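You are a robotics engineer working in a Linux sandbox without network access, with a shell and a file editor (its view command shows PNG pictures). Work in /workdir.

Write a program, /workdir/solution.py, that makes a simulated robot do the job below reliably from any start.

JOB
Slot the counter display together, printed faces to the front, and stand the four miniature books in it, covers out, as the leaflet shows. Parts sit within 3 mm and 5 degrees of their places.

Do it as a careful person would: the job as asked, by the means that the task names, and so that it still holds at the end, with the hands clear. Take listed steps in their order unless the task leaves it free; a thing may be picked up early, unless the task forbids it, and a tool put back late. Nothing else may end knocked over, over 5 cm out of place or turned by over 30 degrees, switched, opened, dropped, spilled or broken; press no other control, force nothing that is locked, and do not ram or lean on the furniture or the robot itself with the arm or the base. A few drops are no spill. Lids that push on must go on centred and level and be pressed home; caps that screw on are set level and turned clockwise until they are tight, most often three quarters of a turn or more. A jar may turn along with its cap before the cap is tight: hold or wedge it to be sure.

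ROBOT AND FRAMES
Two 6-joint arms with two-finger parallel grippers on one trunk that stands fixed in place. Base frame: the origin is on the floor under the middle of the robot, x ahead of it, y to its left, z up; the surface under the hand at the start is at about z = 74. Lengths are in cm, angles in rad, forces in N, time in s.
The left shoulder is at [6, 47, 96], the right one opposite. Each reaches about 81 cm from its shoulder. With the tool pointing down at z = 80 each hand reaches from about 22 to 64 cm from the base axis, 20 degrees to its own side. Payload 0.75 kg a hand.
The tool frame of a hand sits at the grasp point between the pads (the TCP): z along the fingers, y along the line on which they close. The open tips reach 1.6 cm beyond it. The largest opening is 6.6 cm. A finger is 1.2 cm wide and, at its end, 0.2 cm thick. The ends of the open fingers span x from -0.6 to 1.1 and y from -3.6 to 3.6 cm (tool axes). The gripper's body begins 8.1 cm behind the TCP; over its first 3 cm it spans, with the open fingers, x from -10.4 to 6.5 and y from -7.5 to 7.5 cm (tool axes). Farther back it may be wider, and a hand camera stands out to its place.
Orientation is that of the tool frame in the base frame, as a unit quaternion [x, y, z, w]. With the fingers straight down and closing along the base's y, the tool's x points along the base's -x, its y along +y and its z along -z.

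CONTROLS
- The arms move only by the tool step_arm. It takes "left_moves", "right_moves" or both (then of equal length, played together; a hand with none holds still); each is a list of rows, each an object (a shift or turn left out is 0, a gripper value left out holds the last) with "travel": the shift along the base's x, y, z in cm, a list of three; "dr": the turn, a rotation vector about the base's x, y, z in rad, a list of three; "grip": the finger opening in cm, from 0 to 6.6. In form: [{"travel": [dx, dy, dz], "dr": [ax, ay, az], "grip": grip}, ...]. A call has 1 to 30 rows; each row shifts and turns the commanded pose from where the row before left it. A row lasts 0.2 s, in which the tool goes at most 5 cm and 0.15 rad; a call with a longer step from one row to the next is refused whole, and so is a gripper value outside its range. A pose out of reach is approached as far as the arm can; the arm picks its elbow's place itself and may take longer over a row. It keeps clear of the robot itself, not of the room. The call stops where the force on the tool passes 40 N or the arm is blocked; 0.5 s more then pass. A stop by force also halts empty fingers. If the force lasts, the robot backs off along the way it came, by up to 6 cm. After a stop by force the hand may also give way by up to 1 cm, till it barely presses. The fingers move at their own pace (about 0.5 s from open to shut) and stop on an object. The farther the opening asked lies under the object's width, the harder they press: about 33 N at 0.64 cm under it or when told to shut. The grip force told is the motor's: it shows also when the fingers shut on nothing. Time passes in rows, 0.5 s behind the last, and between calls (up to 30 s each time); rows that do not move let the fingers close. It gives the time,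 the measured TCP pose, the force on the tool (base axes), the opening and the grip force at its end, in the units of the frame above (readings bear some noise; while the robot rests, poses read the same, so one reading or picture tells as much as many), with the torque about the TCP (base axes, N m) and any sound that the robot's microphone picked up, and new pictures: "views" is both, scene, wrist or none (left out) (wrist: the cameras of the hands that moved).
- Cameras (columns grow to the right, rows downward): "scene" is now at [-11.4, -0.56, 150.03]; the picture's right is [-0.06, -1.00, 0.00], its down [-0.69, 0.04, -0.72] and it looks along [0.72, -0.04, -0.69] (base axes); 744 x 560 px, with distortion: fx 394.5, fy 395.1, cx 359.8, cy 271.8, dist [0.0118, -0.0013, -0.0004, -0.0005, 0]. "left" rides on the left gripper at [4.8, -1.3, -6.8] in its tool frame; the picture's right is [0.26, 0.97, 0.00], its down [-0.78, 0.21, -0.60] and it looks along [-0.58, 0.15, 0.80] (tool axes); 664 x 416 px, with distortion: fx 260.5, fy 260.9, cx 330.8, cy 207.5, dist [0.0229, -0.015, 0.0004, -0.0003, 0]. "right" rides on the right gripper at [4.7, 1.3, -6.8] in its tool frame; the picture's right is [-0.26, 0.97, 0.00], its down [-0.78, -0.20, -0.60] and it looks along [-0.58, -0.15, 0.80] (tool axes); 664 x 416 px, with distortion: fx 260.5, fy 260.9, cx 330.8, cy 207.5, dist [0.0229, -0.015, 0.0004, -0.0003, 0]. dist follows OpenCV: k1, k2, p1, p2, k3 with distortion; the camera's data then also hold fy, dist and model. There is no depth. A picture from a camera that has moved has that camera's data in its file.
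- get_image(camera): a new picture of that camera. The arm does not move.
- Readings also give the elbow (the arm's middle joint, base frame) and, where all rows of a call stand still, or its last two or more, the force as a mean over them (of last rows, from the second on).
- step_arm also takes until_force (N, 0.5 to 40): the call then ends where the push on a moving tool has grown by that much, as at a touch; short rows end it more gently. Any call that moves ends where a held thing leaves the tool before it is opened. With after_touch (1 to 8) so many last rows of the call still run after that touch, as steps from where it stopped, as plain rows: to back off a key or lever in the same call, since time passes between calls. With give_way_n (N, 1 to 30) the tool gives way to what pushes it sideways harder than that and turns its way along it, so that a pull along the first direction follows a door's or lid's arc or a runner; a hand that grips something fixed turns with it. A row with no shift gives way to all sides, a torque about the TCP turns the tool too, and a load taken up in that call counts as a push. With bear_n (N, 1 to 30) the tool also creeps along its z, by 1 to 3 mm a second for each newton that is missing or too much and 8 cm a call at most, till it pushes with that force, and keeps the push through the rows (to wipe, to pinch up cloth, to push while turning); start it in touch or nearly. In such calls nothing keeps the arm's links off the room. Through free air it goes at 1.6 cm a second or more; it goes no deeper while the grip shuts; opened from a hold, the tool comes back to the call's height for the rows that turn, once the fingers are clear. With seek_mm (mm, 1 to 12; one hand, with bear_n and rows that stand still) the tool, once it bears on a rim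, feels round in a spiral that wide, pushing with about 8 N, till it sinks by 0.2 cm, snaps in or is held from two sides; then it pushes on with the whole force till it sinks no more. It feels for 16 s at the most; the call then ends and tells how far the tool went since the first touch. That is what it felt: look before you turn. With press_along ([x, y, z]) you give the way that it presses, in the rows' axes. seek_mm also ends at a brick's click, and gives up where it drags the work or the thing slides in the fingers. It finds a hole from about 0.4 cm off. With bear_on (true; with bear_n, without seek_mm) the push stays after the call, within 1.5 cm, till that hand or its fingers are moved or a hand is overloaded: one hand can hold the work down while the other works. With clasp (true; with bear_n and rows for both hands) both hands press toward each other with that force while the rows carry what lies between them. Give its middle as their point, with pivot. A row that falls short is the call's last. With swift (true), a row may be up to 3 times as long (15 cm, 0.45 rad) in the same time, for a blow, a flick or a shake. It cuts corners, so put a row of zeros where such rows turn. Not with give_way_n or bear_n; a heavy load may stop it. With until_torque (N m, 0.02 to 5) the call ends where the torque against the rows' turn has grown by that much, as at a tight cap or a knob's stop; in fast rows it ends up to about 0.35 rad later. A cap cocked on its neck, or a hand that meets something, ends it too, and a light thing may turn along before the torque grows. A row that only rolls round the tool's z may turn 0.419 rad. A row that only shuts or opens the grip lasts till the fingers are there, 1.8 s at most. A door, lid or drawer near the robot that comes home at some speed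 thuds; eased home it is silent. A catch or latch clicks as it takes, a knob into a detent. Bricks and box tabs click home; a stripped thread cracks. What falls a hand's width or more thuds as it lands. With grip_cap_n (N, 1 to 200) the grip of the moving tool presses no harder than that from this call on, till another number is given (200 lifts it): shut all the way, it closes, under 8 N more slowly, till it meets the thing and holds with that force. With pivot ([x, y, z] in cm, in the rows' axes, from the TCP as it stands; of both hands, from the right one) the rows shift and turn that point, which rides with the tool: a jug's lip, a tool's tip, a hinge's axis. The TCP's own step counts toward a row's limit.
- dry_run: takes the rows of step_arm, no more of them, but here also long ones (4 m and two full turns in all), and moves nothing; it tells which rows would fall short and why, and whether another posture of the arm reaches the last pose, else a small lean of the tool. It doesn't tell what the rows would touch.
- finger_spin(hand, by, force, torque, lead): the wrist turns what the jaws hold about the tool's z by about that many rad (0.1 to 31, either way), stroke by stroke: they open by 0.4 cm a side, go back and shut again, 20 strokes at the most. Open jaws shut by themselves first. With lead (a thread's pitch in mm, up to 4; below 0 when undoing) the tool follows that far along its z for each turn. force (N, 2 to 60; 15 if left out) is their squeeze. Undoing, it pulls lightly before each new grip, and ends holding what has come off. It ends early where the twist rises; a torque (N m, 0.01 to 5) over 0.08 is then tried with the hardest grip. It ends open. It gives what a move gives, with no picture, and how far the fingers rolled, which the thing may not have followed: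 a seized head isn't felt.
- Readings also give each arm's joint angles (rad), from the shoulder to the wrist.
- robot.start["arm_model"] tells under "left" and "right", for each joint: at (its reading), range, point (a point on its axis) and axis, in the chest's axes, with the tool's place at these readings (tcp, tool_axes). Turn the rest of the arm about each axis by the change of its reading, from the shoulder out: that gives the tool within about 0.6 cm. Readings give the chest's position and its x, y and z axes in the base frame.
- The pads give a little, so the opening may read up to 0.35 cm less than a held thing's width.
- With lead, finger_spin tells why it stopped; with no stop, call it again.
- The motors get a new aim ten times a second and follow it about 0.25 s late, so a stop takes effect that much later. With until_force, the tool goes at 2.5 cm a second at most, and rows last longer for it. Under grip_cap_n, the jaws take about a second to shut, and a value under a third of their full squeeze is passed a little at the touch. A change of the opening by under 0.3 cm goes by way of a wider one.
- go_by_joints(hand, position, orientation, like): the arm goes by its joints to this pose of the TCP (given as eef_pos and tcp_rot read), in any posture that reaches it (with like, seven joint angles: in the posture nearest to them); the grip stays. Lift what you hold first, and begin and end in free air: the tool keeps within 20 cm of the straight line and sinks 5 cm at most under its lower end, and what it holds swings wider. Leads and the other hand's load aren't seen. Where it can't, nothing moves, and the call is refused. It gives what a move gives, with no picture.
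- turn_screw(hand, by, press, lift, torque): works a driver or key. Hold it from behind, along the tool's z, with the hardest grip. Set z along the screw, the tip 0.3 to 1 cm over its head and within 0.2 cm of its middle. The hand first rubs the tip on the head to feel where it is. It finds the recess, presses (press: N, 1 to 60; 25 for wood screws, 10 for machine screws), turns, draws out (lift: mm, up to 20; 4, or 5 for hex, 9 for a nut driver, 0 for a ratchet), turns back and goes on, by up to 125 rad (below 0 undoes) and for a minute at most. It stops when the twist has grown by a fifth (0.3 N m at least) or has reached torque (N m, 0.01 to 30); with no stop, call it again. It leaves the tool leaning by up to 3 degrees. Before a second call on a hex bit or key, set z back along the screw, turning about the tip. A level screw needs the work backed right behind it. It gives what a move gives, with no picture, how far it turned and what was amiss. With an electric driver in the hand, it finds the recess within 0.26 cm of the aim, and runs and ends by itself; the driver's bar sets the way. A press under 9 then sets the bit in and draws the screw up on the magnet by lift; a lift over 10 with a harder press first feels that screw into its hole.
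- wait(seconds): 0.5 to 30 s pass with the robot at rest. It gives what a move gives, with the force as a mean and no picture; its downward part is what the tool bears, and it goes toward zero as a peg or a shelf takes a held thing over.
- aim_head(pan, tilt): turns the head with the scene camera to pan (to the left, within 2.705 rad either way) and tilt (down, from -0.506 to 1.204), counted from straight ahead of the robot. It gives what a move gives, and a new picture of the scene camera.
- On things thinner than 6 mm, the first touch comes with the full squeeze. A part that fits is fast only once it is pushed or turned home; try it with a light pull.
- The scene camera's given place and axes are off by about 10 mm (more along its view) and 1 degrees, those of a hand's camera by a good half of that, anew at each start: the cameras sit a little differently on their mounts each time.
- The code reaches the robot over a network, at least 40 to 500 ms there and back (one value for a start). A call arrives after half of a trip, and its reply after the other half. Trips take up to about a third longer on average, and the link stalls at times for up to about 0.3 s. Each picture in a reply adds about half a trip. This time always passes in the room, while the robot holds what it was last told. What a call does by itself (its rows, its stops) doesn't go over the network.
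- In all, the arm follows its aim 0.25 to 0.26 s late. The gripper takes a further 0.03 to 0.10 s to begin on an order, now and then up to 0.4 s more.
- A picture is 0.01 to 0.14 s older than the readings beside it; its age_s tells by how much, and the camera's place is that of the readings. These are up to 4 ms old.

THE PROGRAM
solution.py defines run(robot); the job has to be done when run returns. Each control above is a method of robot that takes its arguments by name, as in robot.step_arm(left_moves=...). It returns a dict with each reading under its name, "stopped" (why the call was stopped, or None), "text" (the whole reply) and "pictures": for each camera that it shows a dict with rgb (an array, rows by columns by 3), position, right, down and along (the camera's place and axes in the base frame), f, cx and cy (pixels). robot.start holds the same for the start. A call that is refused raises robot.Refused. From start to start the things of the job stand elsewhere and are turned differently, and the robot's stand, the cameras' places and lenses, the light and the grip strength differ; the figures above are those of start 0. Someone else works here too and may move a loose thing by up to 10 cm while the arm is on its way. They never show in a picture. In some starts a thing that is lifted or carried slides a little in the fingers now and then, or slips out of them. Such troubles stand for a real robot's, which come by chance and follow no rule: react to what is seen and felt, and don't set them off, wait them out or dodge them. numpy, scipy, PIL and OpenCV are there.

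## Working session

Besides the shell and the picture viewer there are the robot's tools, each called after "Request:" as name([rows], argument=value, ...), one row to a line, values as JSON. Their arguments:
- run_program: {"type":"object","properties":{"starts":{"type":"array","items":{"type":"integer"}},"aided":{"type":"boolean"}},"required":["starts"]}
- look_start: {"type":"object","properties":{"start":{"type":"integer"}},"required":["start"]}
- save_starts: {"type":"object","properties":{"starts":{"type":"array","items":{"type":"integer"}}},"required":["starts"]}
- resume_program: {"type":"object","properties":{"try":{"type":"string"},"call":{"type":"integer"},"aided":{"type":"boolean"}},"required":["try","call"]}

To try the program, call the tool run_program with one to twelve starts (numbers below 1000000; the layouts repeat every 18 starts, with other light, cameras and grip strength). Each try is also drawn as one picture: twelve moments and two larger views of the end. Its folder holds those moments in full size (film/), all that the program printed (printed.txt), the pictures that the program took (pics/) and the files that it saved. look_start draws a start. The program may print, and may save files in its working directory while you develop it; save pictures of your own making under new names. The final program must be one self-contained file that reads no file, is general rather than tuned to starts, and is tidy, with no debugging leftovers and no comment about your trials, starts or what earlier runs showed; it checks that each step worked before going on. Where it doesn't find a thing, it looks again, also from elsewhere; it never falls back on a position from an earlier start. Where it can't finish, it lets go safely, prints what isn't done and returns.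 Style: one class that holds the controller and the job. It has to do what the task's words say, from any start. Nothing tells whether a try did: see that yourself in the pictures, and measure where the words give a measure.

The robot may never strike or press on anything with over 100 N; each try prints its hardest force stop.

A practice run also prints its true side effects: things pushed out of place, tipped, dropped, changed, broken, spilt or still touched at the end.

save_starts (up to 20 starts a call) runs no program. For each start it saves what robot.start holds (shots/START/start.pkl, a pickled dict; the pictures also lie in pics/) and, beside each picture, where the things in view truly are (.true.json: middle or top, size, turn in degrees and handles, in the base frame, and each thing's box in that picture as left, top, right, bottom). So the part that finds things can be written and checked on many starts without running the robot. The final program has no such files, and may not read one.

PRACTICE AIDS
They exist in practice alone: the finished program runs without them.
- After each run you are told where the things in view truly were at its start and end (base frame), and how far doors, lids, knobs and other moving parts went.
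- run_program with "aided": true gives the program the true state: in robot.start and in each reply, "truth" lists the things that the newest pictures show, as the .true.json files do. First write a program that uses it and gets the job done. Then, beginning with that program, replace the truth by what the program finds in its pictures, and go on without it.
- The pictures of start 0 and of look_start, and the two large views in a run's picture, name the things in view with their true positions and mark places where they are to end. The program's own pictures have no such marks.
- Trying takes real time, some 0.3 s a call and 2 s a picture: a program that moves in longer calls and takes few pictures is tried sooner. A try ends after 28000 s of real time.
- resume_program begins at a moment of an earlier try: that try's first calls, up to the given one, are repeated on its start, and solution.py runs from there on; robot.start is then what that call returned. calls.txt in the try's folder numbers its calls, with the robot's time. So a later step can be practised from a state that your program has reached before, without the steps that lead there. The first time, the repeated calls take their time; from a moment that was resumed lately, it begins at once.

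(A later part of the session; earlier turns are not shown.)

```bash
cd /workdir && cat src/j_fit.py src/k_books.py src/l_job.py
```

```text
    # ------------------------------------------------------------ fitting the parts in

    def seat(self, name):
        return self.pose("plinth") @ SEATS[name]

    def worker(self, name):
        return self.hands["left" if name in SIDES + BOOKS else "right"]

    def stand_by(self, hand, name, grasp):
        """Takes the other hand to where it sees a part go into its seat."""
        seat, entry = self.seat(name), GATES[name][0]
        tools = [shift(z=rise) @ seat @ grasp @ shift(z=-back)
                 for rise, back in ((0, 0), (entry + 2, 0), (0, APPROACH))]
        wide = min(self.shapes[name].high[0], 7.5)
        points = carry(seat, corners(np.linspace(-wide, wide, 5), [0], np.linspace(entry * 0.4, entry + 3, 3)))
        azimuth = yaw_of(self.pose("plinth")) - (90 if hand.name == "right" else 0) + (0, -25, 25)[self.setbacks % 3]
        self.watch(self.other(hand), points, azimuth, busy=self.angles_for(hand, np.array(tools))[0])

    def foot(self, hand):
        """The two ends of the held part's foot, in the tool's axes."""
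        wide = min(self.shapes[hand.held].high[0], 7.5)
        return carry(inverse(self.pose(hand.name)) @ self.pose(hand.held), [(-wide, 0, 0), (wide, 0, 0)])

    def offsets(self, name):
        """How far the two ends of a part's foot are from their places, in the seat's axes."""
        wide = min(self.shapes[name].high[0], 7.5)
        ends = np.array([(-wide, 0, 0), (wide, 0, 0)])
        return carry(inverse(self.seat(name)) @ self.pose(name), ends) - ends

    def berth(self, name, height):
        """The pose at this height over its seat in which a part is in line with those that stand there.

        The middle panel keeps a little to the front till it has passed the step's edge."""
        seat = self.seat(name)
        if name == "header":
            back = inverse(seat) @ self.pose("back")
            return seat @ shift(-back[0, 3]) @ back @ shift(z=15 + height)
        if name not in CROSSES + ("step",):
            return seat @ shift(z=height)
        crossing = (SEATS[name][1, 3], 0, min(height, GATES[name][0]) + 1.4)
        left, right = (carry(inverse(seat) @ self.pose(side), crossing) for side in SIDES)
        middle = (left + right)[:2] / 2 - [0, 0.12 * (name == "middle" and height > 5)]
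        return seat @ shift(*middle, height) @ turn(z=np.arctan2(*(right - left)[1::-1]) / DEG)

    def over(self, hand, height):
        return self.tool_for(hand, self.berth(hand.held, height))

    def height(self, name):
        """How high over its seat the higher end of a part's foot is."""
        return self.offsets(name)[:, 2].max()

    def astray(self, hand):
        """How far the held part's foot is out of line, along and across."""
        level = self.offsets(hand.held)[:, 2].mean()
        return self.miss(hand, self.over(hand, level), self.foot(hand), self.seat(hand.held))[:2]

    def line_up(self, hand, start, height):
        """Brings the held part into line at this height, as both hands' cameras see it."""
        name = hand.held
        slack = np.array(SLACKS[name])
        for _ in range(3):
            self.settle(hand, self.over(hand, start), self.over(hand, height),
                        [*slack, 0.3], self.foot(hand), self.seat(name))
            self.expect(name, *HANDS)
            if np.all(self.astray(hand) < slack + 0.1) and np.ptp(self.offsets(name)[:, 2]) < 0.3:
                return

    def push(self, hand, start, end, aside=(0, 0)):
        """Lowers the held part in one stroke, and works it down where it catches on an edge."""
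        name, middle = hand.held, self.foot(hand).mean(0)
        aim = shift(*self.seat(name)[:2, :2] @ aside)
        self.stroke(hand, aim @ self.over(hand, start), aim @ self.over(hand, end), middle, free=False)
        for radius in (0.25, 0.35):
            if self.height(name) > end + 0.25 and np.all(self.astray(hand) < 0.42):
                self.wiggle(hand, middle, radius, 0.2)
        self.expect(name, *HANDS)

    def thread(self, hand):
        """Takes the held part through each of the narrow places over its seat."""
        name, ceiling = hand.held, np.inf
        for gate in GATES[name]:
            for attempt in range(7):
                start = min(gate + 0.45 + RUN_UP, max(ceiling, gate + 1.2))
                if self.height(name) < gate - 0.3:
                    break
                if attempt == 6:
                    raise RuntimeError(f"the {name} does not go in")
                if attempt or gate == GATES[name][0]:
                    self.line_up(hand, start, gate + 0.45)
                else:
                    start = self.height(name)
                self.push(hand, start, gate - 0.6)
            ceiling = gate - 0.4

    def sidle(self, hand):
        """Takes the step in between the sides, which may lean.

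        It goes in askew, so that one back corner comes first and eases its side outward."""
        middle = (inverse(self.seat("step")) @ self.berth("step", 10))[0, 3]
        way = (-1 if middle > 0 else 1) * (-1) ** self.setbacks

        def tool(aside, height, yaw):
            place = shift(middle + way * aside, 0, height) @ turn(z=way * yaw) @ shift(y=-2)
            return self.tool_for(hand, self.seat("step") @ place)

        self.settle(hand, tool(-0.5, 14.6, 6), tool(-0.5, 13, 6), 0.22, self.foot(hand), self.seat("step"))
        self.expect("step", *HANDS)
        for stops in ([(-0.5, 10.9, 6)], [(0.4, 10.9, 6), (0.4, 8.7, 6)], [(-middle * way, 7.8, 0)]):
            for stop in stops:
                self.slide(hand, tool(*stop), 0.35, free=False)
            self.expect("step", *HANDS)
            if self.height("step") > stops[-1][1] + 0.85:
                raise RuntimeError("the step does not go in")

    def entering(self, name):
        """Whether a part is over its seat and between the others."""
        offsets = self.offsets(name)
        return np.abs(offsets[:, :2]).max() < 3.5 and offsets[:, 2].min() < GATES[name][0] + 1

    def porch(self, name):
        """Where a part waits before it goes in, in its seat's axes."""
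        return shift(0, -2 * (name not in CARDS), GATES[name][0] + 2)

    def grasp_for(self, name):
        entries = [self.porch(name) @ turn(z=yaw) for yaw in ((-7, 7) if name == "step" else (0,))]
        return self.choose(self.worker(name), name, self.seat(name) @ shift(z=DROPS.get(name, 0)), entries)

    def cramped(self, hand):
        """Whether the held part has slid so far in the fingers that the hand has no room at its seat."""
        tool = self.over(hand, DROPS.get(hand.held, 0))
        return np.min(self.hand_room(hand, tool[None], OPENINGS[hand.held][1], self.boxes(self.things()))) < -0.15

    def fetch(self, name):
        """Takes a part and holds it over its seat."""
        hand = self.worker(name)
        if hand.held and name not in CARDS and self.cramped(hand):
            self.set_aside(hand)
        if not hand.held:
            grasp = self.grasp_for(name)
            self.stand_by(hand, name, grasp.carrying)
            self.take(hand, name, grasp)
        if not self.entering(name):
            self.travel(hand, self.tool_for(hand, self.seat(name) @ self.porch(name)))
        self.stand_by(hand, name, inverse(self.pose(name)) @ self.pose(hand.name))
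        self.expect(name, *HANDS)
        if name not in CARDS and self.cramped(hand):
            raise RuntimeError(f"the {name} has slid in the fingers")
        return hand

    def centre(self, hand, start, weights):
        """Sets the held part down from this height, and again while it lands beside its place, along or across."""
        name, aside = hand.held, np.zeros(2)
        for attempt in range(5):
            self.push(hand, start, -0.1, aside)
            off = self.offsets(name).mean(0)[:2] * np.sign(weights)
            if np.linalg.norm(off * weights) < 0.11 + 0.015 * attempt:
                return
            aside -= 0.6 * off

    def lower(self, hand):
        """Takes the held part from its last narrow place down to its seat.

        A cross panel may slide the last of the way by itself."""
        name = hand.held
        if name == "header":
            self.centre(hand, 1.4, (1, 0))
        elif name in CARDS:
            self.push(hand, self.height(name), DROPS.get(name, -0.1))
        else:
            if self.height(name) > 3:
                self.slide(hand, self.over(hand, 2), 0.6, free=False)
            self.line_up(hand, 2, 0.5)
            self.centre(hand, 2, (0.6, 1.2) if name == "step" else (1, 1))
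        if self.height(name) > (min(GATES[name][-1] - 0.6, 3) if name in CROSSES else 0.4):
            raise RuntimeError(f"the {name} does not go home")

    def fault(self, name):
        """How far (cm) a part that has been let go is from its place; 5 degrees count as 0.3."""
        if self.frames[name].parent != "plinth":
            return np.inf
        offsets = self.offsets(name)
        if name in CARDS:
            return max(0.8 * self.height(name), abs(offsets[:, 0].mean()) * (name == "header"))
        if name == "step":
            return np.abs(offsets * [0.8, 1.2, 0.8]).max()
        return max(np.linalg.norm(offsets.mean(0)), 0.06 * abs(wrap(yaw_of(self.pose(name)) - yaw_of(self.seat(name)))))

    def seated(self, name):
        """Whether a part is in its place.  After each try, less is asked of it."""
        return self.fault(name) < min((0.195 if name in SIDES + CROSSES else 0.13) + 0.035 * self.tries[name], 0.3)

    def fit_in(self, name):
        """Puts a part in its place, and looks whether it stays there."""
        if self.tries[name] >= 5:
            raise RuntimeError(f"the {name} does not stay in its place")
        hand = self.fetch(name)
        if name != "step":
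            self.thread(hand)
        elif self.height(name) > 7:
            self.sidle(hand)
        self.lower(hand)
        self.let_go(hand, OPENINGS[name][1], "plinth")
        self.tries[name] += 1
        if name not in CARDS:
            self.come_to_rest(name, SEATS[name])
        elif self.height(name) > 0.6:
            landings = [SEATS[name], self.frames[name].pose]
            self.likeliest(self.look(*HANDS), [name, "plinth", *self.done], [], landings, 1.0)
        self.expect(name, *HANDS)
        self.setbacks = 0

    def tick_off(self, name):
        """Counts a part as done.  One that stands in slots can do no more than lean."""
        self.done.append(name)
        if name in SIDES + CROSSES:
            lean = rotvec(inverse(SEATS[name]) @ self.frames[name].pose)[0] / DEG
            self.frames[name].pose = SEATS[name] @ turn(x=lean)

    # ------------------------------------------------------------ the books

    def watch_side(self, name, pose):
        """Looks at that narrow side of a book which faces along the x axis of this pose."""
        hand = self.worker(name)
        self.watch(hand, carry(pose, corners([2.9], [0], [2, 4, 6, 8])), yaw_of(pose), 38 + 25 * abs(pose[2, 0]))
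        if not self.inspect(name, hand.name, "scene"):
            raise RuntimeError(f"the {name} is not where it was")

    def check_facing(self, name):
        """Looks at a book's narrow sides till it is plain which is the spine, and at which end that has its title."""
        for side in (1, -1):
            if self.votes[name][0] < 0.5:
                self.watch_side(name, self.pose(name) @ turn(z=0 if self.pose(name)[1, 0] * side > 0 else 180))
        if self.votes[name][1] < 0.5 and self.pose(name)[2, 0] < 0.7:
            self.watch_side(name, self.pose(name) @ turn(z=180))

    def strains(self, name, places, grips):
        """A table of what it costs to hold a book by each of the grips at each of the places."""
        hand, boxes = self.worker(name), self.boxes(self.things(name))
        table = np.full((len(grips), len(places)), 100.0)
        for row, grip in zip(table, grips):
            down = -(places @ grip)[:, 2, 2]
            able = (down > 0.4) & (self.angles_for(hand, places @ grip)[1] > 0.3)
            if able.any():
                gap = self.span(name, grip)[1]
                row[able] = 3 * (1 - down[able]) + self.strain(hand, places[able], grip, gap, boxes)
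        return table

    def plan_turn(self, name):
        """The first of up to three moves that stand a book where it can be taken from the side of its cover."""
        shape, pose = self.shapes[name], self.pose(name)
        grips, usual = all_round(shape), [grip for _, grip, _ in grasps(name, shape)]
        taking = self.strains(name, pose[None], grips) + [[self.staleness(name, grip)] for grip in grips]
        goals = self.free_places(name, stances(shape, range(-10, 350, 30), RESTS[:1] if pose[2, 2] > 0.9 else RESTS))
        if taking.min() >= 100 or not len(goals):
            return Record(cost=np.inf)
        goals = goals[np.unique((np.linspace(0, 1, 900) ** 2 * (len(goals) - 1)).astype(int))]
        holding = self.strains(name, goals, grips) + 0.05 * np.linalg.norm(goals[:, :2, 3] - pose[:2, 3], axis=1)
        onward = (self.strains(name, goals, usual) + self.strains(name, self.seat(name)[None], usual)).min(0)
        onward += 100 * (goals[:, 2, 2] < 0.9)
        for _ in range(2):
            onward = np.minimum(onward, 6 + (holding + (holding + onward).min(1, keepdims=True)).min(0))
        costs = taking + holding + onward
        grip, goal = np.unravel_index(costs.argmin(), costs.shape)
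        return Record(cost=costs.min(), name=name, taking=grips[grip], carrying=grips[grip], goal=goals[goal])

    def turn_book(self, names):
        """Moves that one of these books which is soonest made ready to be taken."""
        plans = [plan for plan in map(self.plan_turn, names) if plan.cost < 100]
        if not plans:
            raise RuntimeError("none of the books can be reached")
        plan = min(plans, key=lambda plan: plan.cost)
        hand = self.worker(plan.name)
        self.take(hand, plan.name, plan)
        self.put(hand, plan.goal)
        self.expect(plan.name, hand.name, "scene")

    def next_book(self, names):
        """The book that is easiest to put in, the left ones first.

        Where none can be put in as it stands or lies, one is turned."""
        for _ in range(7):
            for name in names:
                self.check_facing(name)
            costs = [self.grasp_for(name).cost + 0.3 * SEATS[name][0, 3] + 1.1 - 3 * bool(self.frames[name].parent)
                     + 100 * (self.pose(name)[2, 2] < 0.9) for name in names]
            if min(costs) < 90:
                return names[np.argmin(costs)]
            self.turn_book([name for name in names if self.frames[name].parent is None])
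        raise RuntimeError("none of the books can be reached")

    def review(self):
        """Looks at the books once more from above their covers, and takes those off the list that have moved."""
        hand, plinth = self.hands["left"], self.pose("plinth")
        tops = np.vstack([carry(self.seat(name), corners([-2.8, 2.8], [-1.1], [8.3])) for name in BOOKS])
        self.watch(hand, tops, yaw_of(plinth) - 90 + (0, -20, 20)[self.setbacks % 3], 50, 17)
        unseen = {name for name in BOOKS if not self.inspect(name, *HANDS)}
        self.gone = self.gone - set(BOOKS) | unseen
        if self.gone:
            raise RuntimeError(f"the {min(self.gone)} is not to be seen in its place")
        self.done = [name for name in self.done if name not in BOOKS or self.fault(name) < 0.25 or self.seated(name)]

    # ------------------------------------------------------------ the job

    def assemble(self):
        """Goes on with the leaflet's steps from where they stand."""
        for hand in self.hands.values():
            if hand.errand is not None:
                self.put(hand, hand.errand)
        if not self.done and not self.hands["left"].held:
            self.set_plinth()
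        while True:
            waiting = [name for name in ORDER if name not in self.done]
            if not waiting:
                self.review()
                if len(self.done) == len(ORDER):
                    return
            elif seated := [name for name in waiting if self.seated(name)]:
                self.tick_off(seated[0])
            else:
                self.fit_in(self.hands["left"].held or self.next_book(waiting) if waiting[0] in BOOKS else waiting[0])

    def back_out(self):
        """Takes the hands, with what they still hold, out of the work."""
        self.note(self.robot.wait(seconds=1))
        for hand in self.hands.values():
            if hand.held and not self.holding(hand):
                slotted = hand.held in CARDS and self.entering(hand.held)
                self.dropped.add(hand.held)
                self.let_go(hand, OPENINGS[hand.held][1], "plinth" if slotted else None)
            elif hand.held and self.entering(hand.held):
                rise = GATES[hand.held][0] + 2 - self.offsets(hand.held)[:, 2].min()
                self.slide(hand, shift(z=rise) @ self.pose(hand.name), 0.6, free=False)
            elif self.room_along(hand, hand.angles, self.boxes(self.things()))[0] < min(0.3 + 0.4 * self.setbacks, 1.9):
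                self.slide(hand, shift(z=3) @ self.pose(hand.name) @ shift(z=0 if hand.held else -2), 0.6, free=False)

    def withdraw(self):
        """Sets down whatever is still held, and takes the hands clear."""
        with suppress(RuntimeError, self.robot.Refused):
            self.back_out()
        for hand in self.hands.values():
            with suppress(RuntimeError, self.robot.Refused):
                if hand.held:
                    self.set_aside(hand)
                self.park(hand)

    def work(self):
        """Does the whole job, goes on after troubles, and says how it ended."""
        surveyed = False
        for _ in range(25):
            try:
                if not surveyed:
                    self.survey()
                    surveyed, self.setbacks = True, 0
                else:
                    self.back_out()
                    self.take_stock()
                self.assemble()
                break
            except (RuntimeError, self.robot.Refused) as trouble:
                print("Trouble:", trouble)
                self.setbacks += 1
                if self.setbacks > 6:
                    break
        self.withdraw()
        missing = [name for name in ORDER if name not in self.done or name in self.gone]
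        print("Not in place: " + ", ".join(missing) if missing else "The display is assembled and the books are in it.")
```

```bash
cd /workdir && cat src/g_core.py | head -300
```

```text
# ---------------------------------------------------------------- the robot at work

# The least step that each joint makes reliably from rest (rad), and the way (cm) that gets them all sliding.
LEAST_STEP = np.array([1.3, 7, 7, 7, 7, 6]) / 1000
RUN_UP = 1.5
OPEN = 6.6

# The robot's platform, with the berth that the arms give it, and their pedestals.
BODY = [(np.eye(4), *box) for box in np.array([[(-40, -70, 0), (19, 70, 84)],
                                               [(-2, 39, 0), (14, 55, 100)], [(-2, -55, 0), (14, -39, 100)]])]


class Assembler:
    """Drives the two arms and does the job.  A step that fails raises RuntimeError."""

    def __init__(self, robot):
        self.robot = robot
        self.shapes = make_shapes()
        self.frames, self.hands, self.lenses, self.whites, self.front = {}, {}, {}, {}, 27.0
        self.votes = {name: np.zeros(2) for name in ("plinth",) + BOOKS}
        self.done, self.gone, self.dropped = [], set(), set()
        self.tries, self.grasps_used, self.setbacks = Counter(), Counter(), 0
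        start = robot.start
        for name in HANDS:
            angles = np.array(start[name + "_joint angles"])[MOTORS]
            arm = make_arm(start["arm_model"][name], start["chest position"])
            self.hands[name] = Record(
                name=name, eye=name + " eye", hold=name + " hold", side=1 if name == "left" else -1, arm=arm,
                held=None, width=0.0, errand=None, aim=angles + friction(arm, angles)[0][0],
                sag=np.zeros(6), repeats=0, offsets=np.zeros(9), rest=np.zeros(6),
                doubt=np.diag(np.append(np.array([0.7, 0.8, 0.9, 1.4, 1.6, 1.8]) * DEG, [0.2] * 3) ** 2))
            read = shift(*start[name + "_eef_pos"])
            read[:3, :3] = Rotation.from_quat(start[name + "_tcp_rot"]).as_matrix()
            self.frames[name] = frame(read)
            self.frames[name + " eye"] = frame(inverse(read) @ camera_pose(start["pictures"][name]), name)
            self.frames[name + " hold"] = frame(np.eye(4), name)
        self.note(start)

    # ------------------------------------------------------------ where the hands are

    def other(self, hand):
        return self.hands["right" if hand.name == "left" else "left"]

    def note(self, reply):
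        """Takes over the readings of a reply."""
        for hand in self.hands.values():
            hand.angles = np.array(reply[hand.name + "_joint angles"])[MOTORS]
            hand.gap = reply[hand.name + "_finger_gap"]
            self.frames[hand.name].pose = self.tool_at(hand, hand.angles)[0]
        return reply

    def pose(self, name):
        return placed(self.frames, name)

    def tool_at(self, hand, angles):
        """Where the tool truly is when the joints read these angles."""
        tools = forward(hand.arm, angles + hand.offsets[:6])[0]
        return displaced(tools, hand.rest + np.append(hand.offsets[6:], [0] * 3))

    def angles_for(self, hand, poses):
        angles, room = backward(hand.arm, displaced(poses, -hand.rest - np.append(hand.offsets[6:], [0] * 3)))
        return angles - hand.offsets[:6], room

    def learn_offsets(self, hand, sigma):
        """Explains the tool's pose, as a picture gave it, by offsets of the joints and the shoulder."""
        seen, hand.rest = self.frames[hand.name].pose, np.zeros(6)
        slopes = np.c_[jacobian(hand.arm, hand.angles), np.eye(6, 3)]
        noise = np.diag(spread(0.15, 0.15, 0.15, 0.35, 0.35, 0.35) ** 2 + np.repeat(sigma.reshape(2, 3).max(1), 3) ** 2)
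        gain = hand.doubt @ slopes.T @ np.linalg.inv(slopes @ hand.doubt @ slopes.T + noise)
        hand.offsets = hand.offsets + gain @ difference(seen, self.tool_at(hand, hand.angles)[0])
        hand.doubt = 1.03 * (hand.doubt - gain @ slopes @ hand.doubt)
        hand.rest = difference(seen, self.tool_at(hand, hand.angles)[0])

    # ------------------------------------------------------------ moving

    def play(self, hand, path, gap=None, free=True):
        """Takes the joints through these angles, aiming past them by their friction and sag.

        In free air, the sag is learnt anew from where the joints come to rest."""
        path = np.array([hand.angles, *path])
        sags, spans = friction(hand.arm, path)
        slack, run = np.clip((hand.aim - path[0] - sags[0] - hand.sag) / spans[0], -1, 1), np.zeros(6)
        aims = [hand.aim]
        for step, angles, sag, span in zip(np.diff(path, axis=0), path[1:], sags[1:], spans[1:]):
            run = np.where(step * run < 0, 0, run) + step
            slack = np.clip(slack + step / 0.001, -1, 1) * (run != 0)
            aims.append(angles + sag + hand.sag + slack * span)
        self.send(hand, aims, gap)
        if free:
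            hand.repeats = hand.repeats + 1 if np.abs(path[-1] - path[0]).max() < 0.1 else 0
            slid = (np.maximum(np.abs(run), np.abs(path[-1] - path[0])) > LEAST_STEP) & (slack != 0)
            gain = (0.5, 0.8, 0.5, 0.35)[min(hand.repeats, 3)] * slid
            hand.sag = np.clip(hand.sag + gain * (path[-1] - hand.angles), -3 * spans[-1], 3 * spans[-1])

    def reckon_aim(self, hand, lag):
        """Corrects the record of the arm's aim where, in free air, the joints lag by more than sag can explain."""
        span = 1.5 * friction(hand.arm, hand.angles)[1][0]
        sag = np.clip(lag, -span, span)
        hand.aim, hand.sag = hand.aim - lag + sag, np.where(sag == lag, hand.sag, sag)

    def send(self, hand, aims, gap=None):
        poses = forward(hand.arm, aims)[0]
        rows = []
        for six in map(difference, poses[1:], poses):
            count = int(max(np.linalg.norm(six[:3]) / 4.8, np.linalg.norm(six[3:]) / 0.145)) + 1
            row = {"travel": (six[:3] / count).tolist(), "dr": (six[3:] / count).tolist()}
            rows += [row if gap is None else dict(row, grip=gap)] * count
        hand.aim = aims[-1]
        for first in range(0, len(rows), 30):
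            reply = self.note(self.robot.step_arm(**{hand.name + "_moves": rows[first:first + 30]}))
            if why := reply["stopped"] or next((key for key in reply if "out of reach" in key), None):
                hand.aim = self.slack_aim(hand)
                raise RuntimeError(f"the {hand.name} arm was stopped: {why}")

    def set_gap(self, hand, gap):
        self.note(self.robot.step_arm(**{hand.name + "_moves": [{"grip": gap}]}))

    def slack_aim(self, hand):
        """The aim at which the arm stays where it is and presses on nothing."""
        return hand.angles + friction(hand.arm, hand.angles)[0][0] + hand.sag

    def path_for(self, hand, poses):
        angles, room = self.angles_for(hand, poses)
        if room.min() < -0.1 or np.abs(np.diff([hand.angles, *angles], axis=0)).max() > 1.0:
            raise RuntimeError(f"the {hand.name} hand cannot reach")
        return angles

    def slide(self, hand, pose, pace=1.0, gap=None, free=True):
        """Moves the tool along a straight line, by pace (cm) a row, and ends gently."""
        poses = line(self.pose(hand.name), pose, pace)
        last = poses[-2] if len(poses) > 1 else self.pose(hand.name)
        poses = [*poses[:-1], displaced(last, 0.7 * difference(pose, last)), pose]
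        self.play(hand, self.path_for(hand, poses), gap, free)

    def stroke(self, hand, start, end, point=(0, 0, TIP), free=True):
        """Draws the tool back to start, and takes it to end at an even pace.

        Only joints that slide all the way stop where they should.  So those with
        little to do are left where they stick, and the others make up for it at
        a point of the tool."""
        plain = self.path_for(hand, [start, *line(start, end, 0.28)])
        slopes = jacobian(hand.arm, plain[-1])
        slopes[:3] += np.cross(slopes[3:].T, end[:3, :3] @ point).T
        slopes *= np.array([1, 1, 0.7, 4, 4, 7])[:, None]
        idle = np.abs(plain[-1] - plain[0]) < 0.0013 * len(plain)
        stuck, path = np.zeros(6, bool), plain
        for joints in ([1, 2, 3, 4, 5], [0]):
            stuck[joints] = (idle & (np.abs(path[-1] - hand.angles) < LEAST_STEP * (1 if free else 1.6)))[joints]
            path = np.where(stuck, hand.angles, plain)
            live = slopes[:, ~stuck]
            damped = np.linalg.inv(live.T @ live + 60 * np.eye(live.shape[1]))
            path[:, ~stuck] -= (path - plain) @ slopes.T @ live @ damped
        away = np.linalg.norm(difference(start, self.pose(hand.name))[:3])
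        back = np.linspace(hand.angles, path[0], 2 + int(away / 0.8))
        self.play(hand, [*back[1:], *path, *path[-1:].repeat(0 if free else 2, 0)], free=free)

    def wiggle(self, hand, point, radius, sink=0.0):
        """Swings a point of the tool twice round a level circle by the wrist alone, while the arm pushes down."""
        tool = shift(z=-sink) @ forward(hand.arm, hand.aim)[0][0]
        wrist = carry(tool @ inverse(hand.arm.tool), hand.arm.points[4])
        lever = carry(tool, point) - wrist
        phases = np.arange(10) * 2 * np.pi / 5
        turns = np.cross([0, 0, 1], np.c_[np.cos(phases), np.sin(phases), 0 * phases]) * radius / lever[2]
        poses = [shift(*wrist) @ twist([0, 0, 0, *by]) @ shift(*-wrist) @ tool for by in turns]
        self.send(hand, [hand.aim, *backward(hand.arm, poses + [tool] * 3)[0]])

    def miss(self, hand, pose, points, axes):
        """How far points of the tool are from where they would be at this pose, along these axes."""
        return np.abs((carry(self.pose(hand.name), points) - carry(pose, points)) @ axes[:3, :3]).max(0)

    def settle(self, hand, start, end, slack, points=((0, 0, TIP),), axes=None):
        """Repeats a stroke till it leaves points of the tool within slack of where they belong."""
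        for _ in range(4):
            self.stroke(hand, start, end, np.mean(points, 0))
            miss = self.miss(hand, end, points, end if axes is None else axes)
            if np.all(miss <= slack):
                return
        if miss.max() > 0.9:
            raise RuntimeError(f"something is in the {hand.name} hand's way")

    # ------------------------------------------------------------ planning

    def boxes(self, names):
        return [(self.pose(name), low, high) for name in names for low, high in self.frames[name].shape.boxes]

    def things(self, *but):
        """The names of what stands about, apart from what is held."""
        held = [hand.held for hand in self.hands.values()]
        return [name for name, part in self.frames.items() if part.shape and name not in held + list(but)]

    def arm_boxes(self, hand, angles=None):
        angles = hand.angles if angles is None else angles
        tool, wide = self.tool_at(hand, angles)[0], hand.gap / 2
        fingers = [((-1.7, -wide - 1.5, -2.5), (1.7, wide + 1.5, TIP)), ((-2.7, -wide - 3, -8.1), (3, wide + 3, -2.5))]
        boxes = [(tool, *np.array(box)) for box in [*HAND_BOXES, *fingers]] + limb_boxes(hand.arm, angles)
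        if hand.held:
            part = tool @ inverse(self.pose(hand.name)) @ self.pose(hand.held)
            boxes.append((part, self.shapes[hand.held].low, self.shapes[hand.held].high))
        return boxes

    def room_along(self, hand, angles, boxes):
        """How near the hand, its load and its forearm come to the boxes at each row of angles."""
        tools, parts = self.tool_at(hand, angles), [HAND_SKIN, finger_skin(hand.gap)]
        if hand.held:
            parts.append(carry(inverse(self.pose(hand.name)) @ self.pose(hand.held), self.shapes[hand.held].rim))
        rooms = [clearance(tools, points, boxes) for points in parts]
        return np.minimum.reduce(rooms + [forearm_room(hand.arm, angles, boxes)])

    def stops(self, hand, angles):
        """Joint angles around these, mostly higher and nearer to the shoulder, that a route may go by."""
        tool = self.tool_at(hand, angles)[0]
        home = np.append(hand.arm.points[1, :2] - tool[:2, 3], 0)
        home /= np.linalg.norm(home)
        moves = [[0, 0, up] + home * back
                 for up, back in ((4, 0), (9, 0), (15, 0), (5, 4), (10, 5), (15, 7), (20, 12), (8, 12))]
        moves += [-tool[:3, 2] * back for back in (4, 9)]
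        poses = [shift(*move) @ tool for move in moves]
        for six in np.random.default_rng(self.setbacks).standard_normal((50, 6)) * spread(7, 7, 6, 15, 15, 20):
            poses.append(displaced(tool, six + np.append(4 * home + [0, 0, 10], [0, 0, 0])))
        angles, room = self.angles_for(hand, poses)
        return angles[room > 1.5]

    def route(self, hand, goal):
        """A path of joint angles to the goal that keeps clear of everything, or None."""
        boxes = self.boxes(self.things()) + self.arm_boxes(self.other(hand)) + BODY
        ends = np.array([hand.angles, goal])
        tight, spots = self.room_along(hand, ends, boxes), self.tool_at(hand, ends)[:, :3, 3]

        def clear(angles):
            away = np.linalg.norm(self.tool_at(hand, angles)[:, None, :3, 3] - spots, axis=2)
            return self.room_along(hand, angles, boxes) >= np.minimum((tight - 0.25 + 0.2 * away).min(1), 2.4)

        if tight[1] < 0.2:
            return None
        drawn_in = [0.3, -0.35, 1.5, 0, 1.5, ends[:, 5].mean()]
        nodes = np.vstack([self.stops(hand, ends[0]), self.stops(hand, goal), drawn_in])
        nodes = np.vstack([ends, nodes[clear(nodes)]])
        lengths = np.linalg.norm((nodes[:, None] - nodes) * [4, 4, 3, 1, 1.5, 1], axis=2) + 0.15
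        checked = np.zeros(lengths.shape, bool)
        for _ in range(500):
            onward, way = dijkstra(lengths, indices=1, return_predecessors=True)[1], [0]
            while way[-1] > 1 or len(way) == 1:
                way.append(onward[way[-1]])
            if way[-1] < 0:
                break
            legs = list(zip(way, way[1:]))
            for a, b in sorted(legs, key=min):
                checked[a, b] = checked[a, b] or clear(joint_line(hand.arm, nodes[a], nodes[b], 1.5)).all()
                if not checked[a, b]:
                    lengths[a, b] = lengths[b, a] = 0
                    break
            else:
                return np.vstack([joint_line(hand.arm, nodes[a], nodes[b], 2.4 if hand.held else 3.6) for a, b in legs])
        return None

    def travel(self, hand, pose, gap=None, make_room=True):
        """Takes the tool to a pose through free air.  The other hand gives way if it has to."""
        angles, room = self.angles_for(hand, pose)
        if room[0] < 0:
            raise RuntimeError(f"the {hand.name} hand cannot reach")
        path = self.route(hand, angles[0])
        if path is None and make_room and not self.other(hand).held:
            self.park(self.other(hand), False)
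            path = self.route(hand, angles[0])
        if path is None:
            raise RuntimeError(f"the {hand.name} hand finds no free way")
        meant = path[-1] + hand.sag
        self.play(hand, path, gap)
        self.reckon_aim(hand, meant - hand.angles)

    def park(self, hand, make_room=True):
        """Takes a hand out to the side, from where it looks at the table's middle."""
        pose = shift(32, 38 * hand.side, 101) @ turn(z=-62 * hand.side) @ turn(y=-33) @ DOWN
        if np.abs(difference(pose, self.pose(hand.name))[:3]).max() > 2:
            self.travel(hand, pose, OPEN, make_room)

    # ------------------------------------------------------------ looking

    def mask(self, view, camera, own=None, tools=None):
        """Marks where the robot hides things in a view."""
        hulls = []
        for hand in self.hands.values():
            tool, angles = (tools or {}).get(hand.name, (self.pose(hand.name), hand.angles))
            hulls += [carry(tool, part) for sign in (1, -1) for part in finger_points(hand.gap, sign)]
            if hand.name != own:
                hulls += map(box_corners, [(tool, *box) for box in HAND_BOXES] + limb_boxes(hand.arm, angles))
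        view.hidden = cv2.dilate(hull_mask(view, [carry(inverse(camera), hull) for hull in hulls]), np.ones((7, 7)))

    def look(self, *cameras):
        views = []
        for camera in cameras:
            picture = self.robot.get_image(camera=camera)["pictures"][camera]
            if camera not in self.whites:
                self.whites[camera] = table_white(picture)
            view = develop(picture, self.whites[camera])
            view.front = self.front
            if camera == "scene":
                view.camera, view.aside = camera, 1.5
```

```bash
cd /workdir && cat src/g_core.py | tail -n +301; cat src/h_stock.py
```

```text
                self.frames.setdefault(camera, frame(camera_pose(picture)))
            else:
                view.camera, view.aside, view.gap = camera + " eye", 2.0, self.hands[camera].gap
            self.mask(view, self.pose(view.camera), camera)
            self.lenses[camera] = Record(size=view.size, focal=view.focal, centre=view.centre, dist=view.dist)
            views.append(view)
        return views

    def mover(self, name):
        """The frame by which a thing is moved in a fit: its own, or for a held one that between the fingertips."""
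        return next((hand.hold for hand in self.hands.values() if hand.held == name), name)

    def doubt(self, name):
        """How far a thing may be from where it was last seen.  The sides are free to lean till the back ties them."""
        parent = self.frames[name].parent
        if self.mover(name) != name:
            return HOLD_DOUBT if name in CARDS else CLAMP_DOUBT
        if name in self.done:
            return NUDGE_DOUBT if name not in CARDS else SEAT_DOUBT if "back" in self.done else LEANING_DOUBT
        if name in CARDS and parent:
            return RACK_DOUBT if parent in HOLDERS else LANDING_DOUBT
        return STAND_DOUBT if name in STANDS else SMALL_DOUBT if parent or level(self.pose(name)) else FALLEN_DOUBT

    def borne_out(self, name, result):
        """Whether a fit found enough of a thing's edges.

        A card may also be vouched for by what it stands in, and the step, which is
        as pale as the table, by the one picture that shows it best."""
        parent = self.frames[name].parent
        if name == "step" and parent is None and result.best[name] > 0.58:
            return True
        need = (0.36 if parent else 0.4 if name == "plinth" else 0.5) * 0.9 ** min(self.setbacks, 3)
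        group = [other for other in self.group(parent) if other in result.count] if parent in STANDS else [name]
        weights = [result.count[other] + 1 for other in group]
        vouched = name in CARDS and np.average([result.share[other] for other in group], weights=weights) > 0.45
        return result.count[name] >= 10 and result.share[name] >= (0.6 * need if vouched else need)

    def refit(self, views, names, others=(), scale=1.0):
        """Fits the hands that took the views, and these things, to the pictures, and tells which things show.

        The others only help to place the cameras.  Where the first of the things
        is not borne out, nothing is changed."""
        free = {}
        for view in views:
            if view.camera == "scene":
                free["scene"] = HAND_DOUBT / 2
            else:
                free[self.frames[view.camera].parent] = HAND_DOUBT
        cameras, movers = list(free), {name: self.mover(name) for name in [*names, *others]}
        for name in sorted(movers, key=lambda name: len(lineage(self.frames, name))):
            free[movers[name]] = self.doubt(name) * (1 if name in self.done or movers[name] in CARDS else scale)
        before = {name: self.frames[name].pose for name in free}
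        result = fit(self.frames, views, list(movers), free)
        result.shown = [name for name in movers if self.borne_out(name, result)]
        kept = []
        if names[0] in result.shown:
            kept = cameras + [movers[name] for name in names if name in result.shown or name in STANDS]
        loose = [name for name in result.shown if kept and name in self.votes and self.frames[name].parent is None]
        votes = {name: [(facing_vote(self.frames, view, name), title_vote(self.frames, view, name)) for view in views]
                 for name in loose if name in BOOKS or not self.done}
        for name in free:
            if name not in kept:
                self.frames[name].pose = before[name]
            elif name in HANDS:
                self.learn_offsets(self.hands[name], result.sigma[name])
        for name in self.done if kept else ():
            if name in CARDS and result.count.get(name, 0) >= 60:
                (self.gone.add if result.share[name] < 0.16 else self.gone.discard)(name)
        for name, cast_votes in votes.items():
            self.count_votes(name, np.array(cast_votes))
        return result

    def count_votes(self, name, votes):
        """Adds up what speaks for a thing's facing and for its being the right way up.

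        Where more speaks against, its record is turned round or over."""
        totals = self.votes[name] + (votes * np.abs(votes)).sum(0)
        for total, half_turn in zip(totals, half_turns(self.shapes[name])):
            if total < 0:
                self.frames[name].pose = self.frames[name].pose @ half_turn
        self.votes[name] = np.abs(totals)

    def group(self, name):
        """A thing and all that stands in it."""
        return [name] + [other for other, part in self.frames.items() if part.parent == name]

    def ground(self, spots, *but):
        """The height of the table, of a holder's board or of the display's floors at these spots."""
        heights = np.full(len(spots), TABLE_Z)
        for name in STANDS + ("step",) * ("step" in self.done):
            if name in self.frames and name not in but:
                top = self.shapes[name].boxes[0, 1]
                heights[(np.abs(carry(inverse(self.pose(name)), spots))[:, :2] < top[:2]).all(1)] += top[2]
        return heights

    def find_in_rack(self, name, views):
        """Tells whether a card that has slipped out of the fingers has dropped back between its rails."""
        holder, rack = RACKS[name]
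        fits = [(0.3, self.frames[name])]
        for along in range(-4, 5, 2):
            self.frames[name] = frame(rack @ shift(along), holder, self.shapes[name])
            result = fit(self.frames, views, [name], {name: RACK_DOUBT * [3, 1, 1, 1, 1, 1]})
            fits.append((result.share[name] * (result.count[name] >= 25), self.frames[name]))
        self.frames[name] = max(fits, key=lambda entry: entry[0])[1]
        return self.frames[name].parent == holder

    def find(self, name, views, xs=(24, 68), ys=(-60, 52)):
        """Searches the views for a thing, and tells whether it is there.

        After a trouble, a book may have fallen over.  Of the cards, only the header can stand by itself."""
        if name in CARDS and ((racked := self.find_in_rack(name, views)) or name != "header"):
            return racked
        self.frames.setdefault(name, frame(np.eye(4), None, self.shapes[name]))
        for card, (holder, pose) in RACKS.items():
            if holder == name:
                self.frames.setdefault(card, frame(pose, holder, self.shapes[card]))
        group, shape = self.group(name), self.shapes[name]
        symmetric = group in (["plinth"], ["step"])
        yaws = np.arange(-130, -49, 5) if name in HOLDERS else np.arange(0, 180 if symmetric else 360, 12)
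        kinds = [stances(shape, yaws)]
        if name in BOOKS and self.setbacks:
            kinds.append(stances(shape, range(0, 360, 20), TUMBLES))
        found = [entry for ways in kinds
                 for entry in search(self.frames, views, group, ways, xs, ys, lambda spots: self.ground(spots, name))]
        boxes = self.boxes([other for other in self.things(*group) if other in RACKS and other not in self.done])
        books = self.boxes([other for other in self.things(name) if other in BOOKS and name in BOOKS])
        first, best = {part: self.frames[part].pose for part in group}, (0.55, None)
        for match, pose in found:
            room = min(clearance(shift(z=0.5) @ pose, shape.rim, boxes), clearance(pose, shape.boxes.mean(1), books))
            if room < 0 or match < 0.6 * max(entry[0] for entry in found):
                continue
            self.frames[name].pose = pose
            free = {part: self.doubt(part) * (2.5 if part == name else 1) for part in group}
            free[name][2:5] *= not level(pose)
            result = fit(self.frames, views, group, free)
            merit = result.share[name] + 0.5 * match - 0.1 * (not level(pose))
            if result.count[name] >= 8 and merit > best[0]:
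                best = merit, {part: self.frames[part].pose for part in group}
            for part in group:
                self.frames[part].pose = first[part]
        for part, pose in (best[1] or {}).items():
            self.frames[part].pose = pose
        if name in self.votes and len(group) == 1 and best[1]:
            self.votes[name] = np.array([0, 9.0 * level(self.pose(name))])
        return best[1] is not None

    def share_seen(self, hand, angles, points):
        """What share of the points a hand's camera would see at these joint angles."""
        tool, lens = self.tool_at(hand, angles)[0], self.lenses[hand.name]
        camera = tool @ self.frames[hand.eye].pose
        self.mask(lens, camera, hand.name, {hand.name: (tool, angles)})
        seen = carry(inverse(camera), points)
        bodies = bodies_before(self.frames, camera, [hand.held for hand in self.hands.values()]).values()
        pixels = project(lens, seen)
        return np.mean(within(lens, pixels, 12) & (lookup(lens.hidden, pixels[:, None])[:, 0] == 0)
                       & (cast(bodies, camera, seen / seen[:, 2:])[0] > seen[:, 2] - 1))

    def watch(self, hand, points, azimuth, elevation=38, distance=23, busy=()):
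        """Takes a hand to where its camera sees these points, as nearly as may be from the given side.

        busy are joint angles that the other arm is going to pass through."""
        other, eye, middle = self.other(hand), self.frames[hand.eye].pose, np.mean(points, 0)
        sight = eye[:3, :3] @ [0, -0.16, 0.987]
        upright = np.eye(4)
        upright[:3, :3] = Rotation.align_vectors([[0, 0, -1], [0, 1, 0]], [sight, [0, 1, 0]], [100, 1])[0].as_matrix()
        ways = np.array(list(product(range(-100, 101, 20), (-12, 0, 12, 24), range(-160, 161, 40), (0, 4, 9, 15))))
        costs = np.abs(ways) @ [1 / 22, 1 / 12, 1 / 90, 1 / 5]
        poses = np.tile(shift(*middle), (len(ways), 1, 1))
        turns = Rotation.from_euler("ZYZ", ways[:, :3] + [azimuth + 180, elevation - 90, 0], degrees=True)
        poses[:, :3, :3] = turns.as_matrix()
        poses = poses @ upright
        targets = eye[:3, 3] + np.outer(distance + ways[:, 3], sight)
        poses[:, :3, 3] -= np.einsum("nij,nj->ni", poses[:, :3, :3], targets)
        angles, room = self.angles_for(hand, poses)
        fixed = self.boxes(self.things()) + BODY
        moving = [box for row in [other.angles, *busy] for box in self.arm_boxes(other, row)] if len(busy) else []
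        order = np.array([number for number in np.argsort(costs) if room[number] > 1.5], int)
        best, least, tried = None, np.inf, 0
        for chosen in np.array_split(order, len(order) // 30 + 1):
            if not len(chosen) or costs[chosen[0]] > least or tried > 30:
                break
            free = np.minimum(self.room_along(hand, angles[chosen], fixed) + 0.5,
                              self.room_along(hand, angles[chosen], moving))
            for number in chosen[free > 3]:
                if costs[number] < least:
                    tried += 1
                    cost = costs[number] + 7 * (1 - self.share_seen(hand, angles[number], points))
                    if cost < least:
                        best, least = poses[number], cost
        if best is None:
            raise RuntimeError(f"the {hand.name} hand finds no place to look from")
        if np.abs(difference(best, self.pose(hand.name)) * [1, 1, 1, 20, 20, 20]).max() > 2:
            self.travel(hand, best, OPEN)

    # ------------------------------------------------------------ taking stock

    def likeliest(self, views, names, others, poses, enough):
        """Fits the first of the things from one after another of these poses, till enough of it shows.

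        The first pose is the one to be expected, and stays unless another is clearly
        better.  The best fit is kept, and the answer is whether it is borne out."""
        name, found = names[0], []
        for pose in poses:
            self.frames[self.mover(name)].pose = pose
            result = self.refit(views, names, others, 3 if found else 1)
            share = result.share[name] * (name in result.shown)
            found.append((share + 0.1 * (not found), share > 0, self.frames[self.mover(name)].pose))
            if share > enough * (0.7 if len(found) > 1 else 1):
                break
        _, shown, self.frames[self.mover(name)].pose = max(found, key=lambda entry: entry[0])
        return shown

    def inspect(self, name, *cameras):
        """Looks at a thing and at what it stands in or goes into, and tells whether it is about where it was.

        A held part that shows poorly may have slid or, in free air, swung between
        the fingertips.  A book whose spine is not yet known may face the other way."""
        views, root = self.look(*cameras), lineage(self.frames, name)[-1]
        names = list(dict.fromkeys([name] + self.group("plinth" if root in HANDS else root)))
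        others = [other for other in self.things(*names) if "scene" in cameras and (
            other in STANDS or np.linalg.norm(difference(self.pose(other), self.pose(name))[:2]) < 18)]
        swings = (15, -15, 30, -30, 45, -45) if root in HANDS and not self.entering(name) else ()
        poses = [self.frames[self.mover(name)].pose @ turn(y=by) for by in (0, 0, *swings)]
        if root in BOOKS and self.votes[name][0] < 0.5:
            poses.append(poses[0] @ turn(z=180))
        return self.likeliest(views, names, others, poses, 0.7 * (root in HANDS))

    def calibrate(self):
        """Finds how each hand's camera sits, from the outline of its fingers."""
        for hand in self.hands.values():
            views = self.look(hand.name)
            first = develop(self.robot.start["pictures"][hand.name], self.whites[hand.name])
            first.camera, first.aside, first.gap = hand.eye, 2.0, self.robot.start[hand.name + "_finger_gap"]
            given = self.frames[hand.eye].pose
            for along in (0, 1.5, -1.5, 3, -3):
                self.frames[hand.eye].pose = given @ shift(z=along)
                result = fit(self.frames, [first, *views], [hand.name], {hand.eye: MOUNT_DOUBT}, (1, 0.4, 0.15))
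                if result.share[hand.name] > 0.85 - 0.05 * self.setbacks:
                    break
            else:
                self.frames[hand.eye].pose = given
                raise RuntimeError(f"the {hand.name} camera does not show its fingers")

    def anchor(self, views, names):
        """Fits all three cameras to the things, and then shifts the whole to where the hands are read."""
        read = np.array([self.pose(name)[:2, 3] for name in HANDS]) @ [1, 1j]
        doubts = {name: self.doubt(name) for name in names}
        fit(self.frames, views[:1], names, {"scene": spread(1, 1, 1.5, 1, 1, 1), **doubts})
        for name, view in zip(HANDS, views[1:]):
            fit(self.frames, [view], names, {name: spread(1.2, 1.2, 0.6, 2, 2, 2)}, (1, 0.5, 0.2))
        result = fit(self.frames, views, names, {**dict.fromkeys(("scene",) + HANDS, 2 * HAND_DOUBT), **doubts})
        seen = np.array([self.pose(name)[:2, 3] for name in HANDS]) @ [1, 1j]
        angle = np.angle((read[0] - read[1]) / (seen[0] - seen[1]))
        move = read.mean() - seen.mean() * np.exp(1j * angle)
        for part in self.frames.values():
            if part.parent is None:
                part.pose = twist([move.real, move.imag, 0, 0, 0, angle]) @ part.pose
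        for name in HANDS:
            self.learn_offsets(self.hands[name], result.sigma[name])

    def seek(self, name, views):
        """Searches for a thing near where it was and then everywhere, if need be from other places."""
        x, y = self.pose(name)[:2, 3] if name in self.frames else (0, 0)
        for side in (14, 34, None):
            for area in [((x - 12, x + 12), (y - 12, y + 12))] * bool(x) + [()]:
                if self.find(name, views, *area):
                    if name in self.refit(views, self.group(name), self.things(*self.group(name))).shown:
                        return views
            if side is None:
                raise RuntimeError(f"the {name} is not to be seen")
            for hand in self.hands.values():
                if not hand.held:
                    self.watch(hand, [(42, side * hand.side, TABLE_Z)], 180 - 50 * hand.side, 55, 36)
            views = self.look("scene", *HANDS)
            self.refit(views, [stand for stand in STANDS if stand != name])

    def survey(self):
        """Finds everything, and how the cameras truly sit.  Each new try looks with the head turned otherwise."""
        self.frames.pop("scene", None)
        self.whites.clear()
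        self.note(self.robot.aim_head(pan=(0.0, 0.2, -0.2)[self.setbacks % 3], tilt=0.85 + 0.1 * (self.setbacks % 2)))
        for hand in self.hands.values():
            here = self.pose(hand.name)
            self.slide(hand, shift(-2, 3 * hand.side, max(0, 102 - here[2, 3])) @ here, 2, OPEN)
        for hand in self.hands.values():
            self.park(hand)
        self.calibrate()
        views = self.look("scene", *HANDS)
        for name in STANDS:
            if not self.find(name, views[:1], ys=RANGES[name]):
                raise RuntimeError(f"the {name} is not to be seen")
        self.anchor(views, list(STANDS + CARDS))
        self.front = table_front(views[0], self.pose("scene"))
        for view in views:
            view.front = self.front
        for name in ("step",) + BOOKS:
            if not self.find(name, views):
                views = self.seek(name, views)
        self.refit(views, self.things())

    def take_stock(self):
        """Stands back, and searches anew for whatever is no longer where it was."""
        for hand in self.hands.values():
            if not hand.held:
                self.park(hand)
        views = self.look("scene", *HANDS)
        names = sorted(self.things(), key=lambda name: name not in HOLDERS)
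        result = self.refit(views, names)
        for name in names:
            missed = name in self.dropped or (result.count[name] >= 10 and name not in result.shown)
            if missed and self.frames[name].parent is None:
                views = self.seek(name, views)
            self.dropped.discard(name)
```

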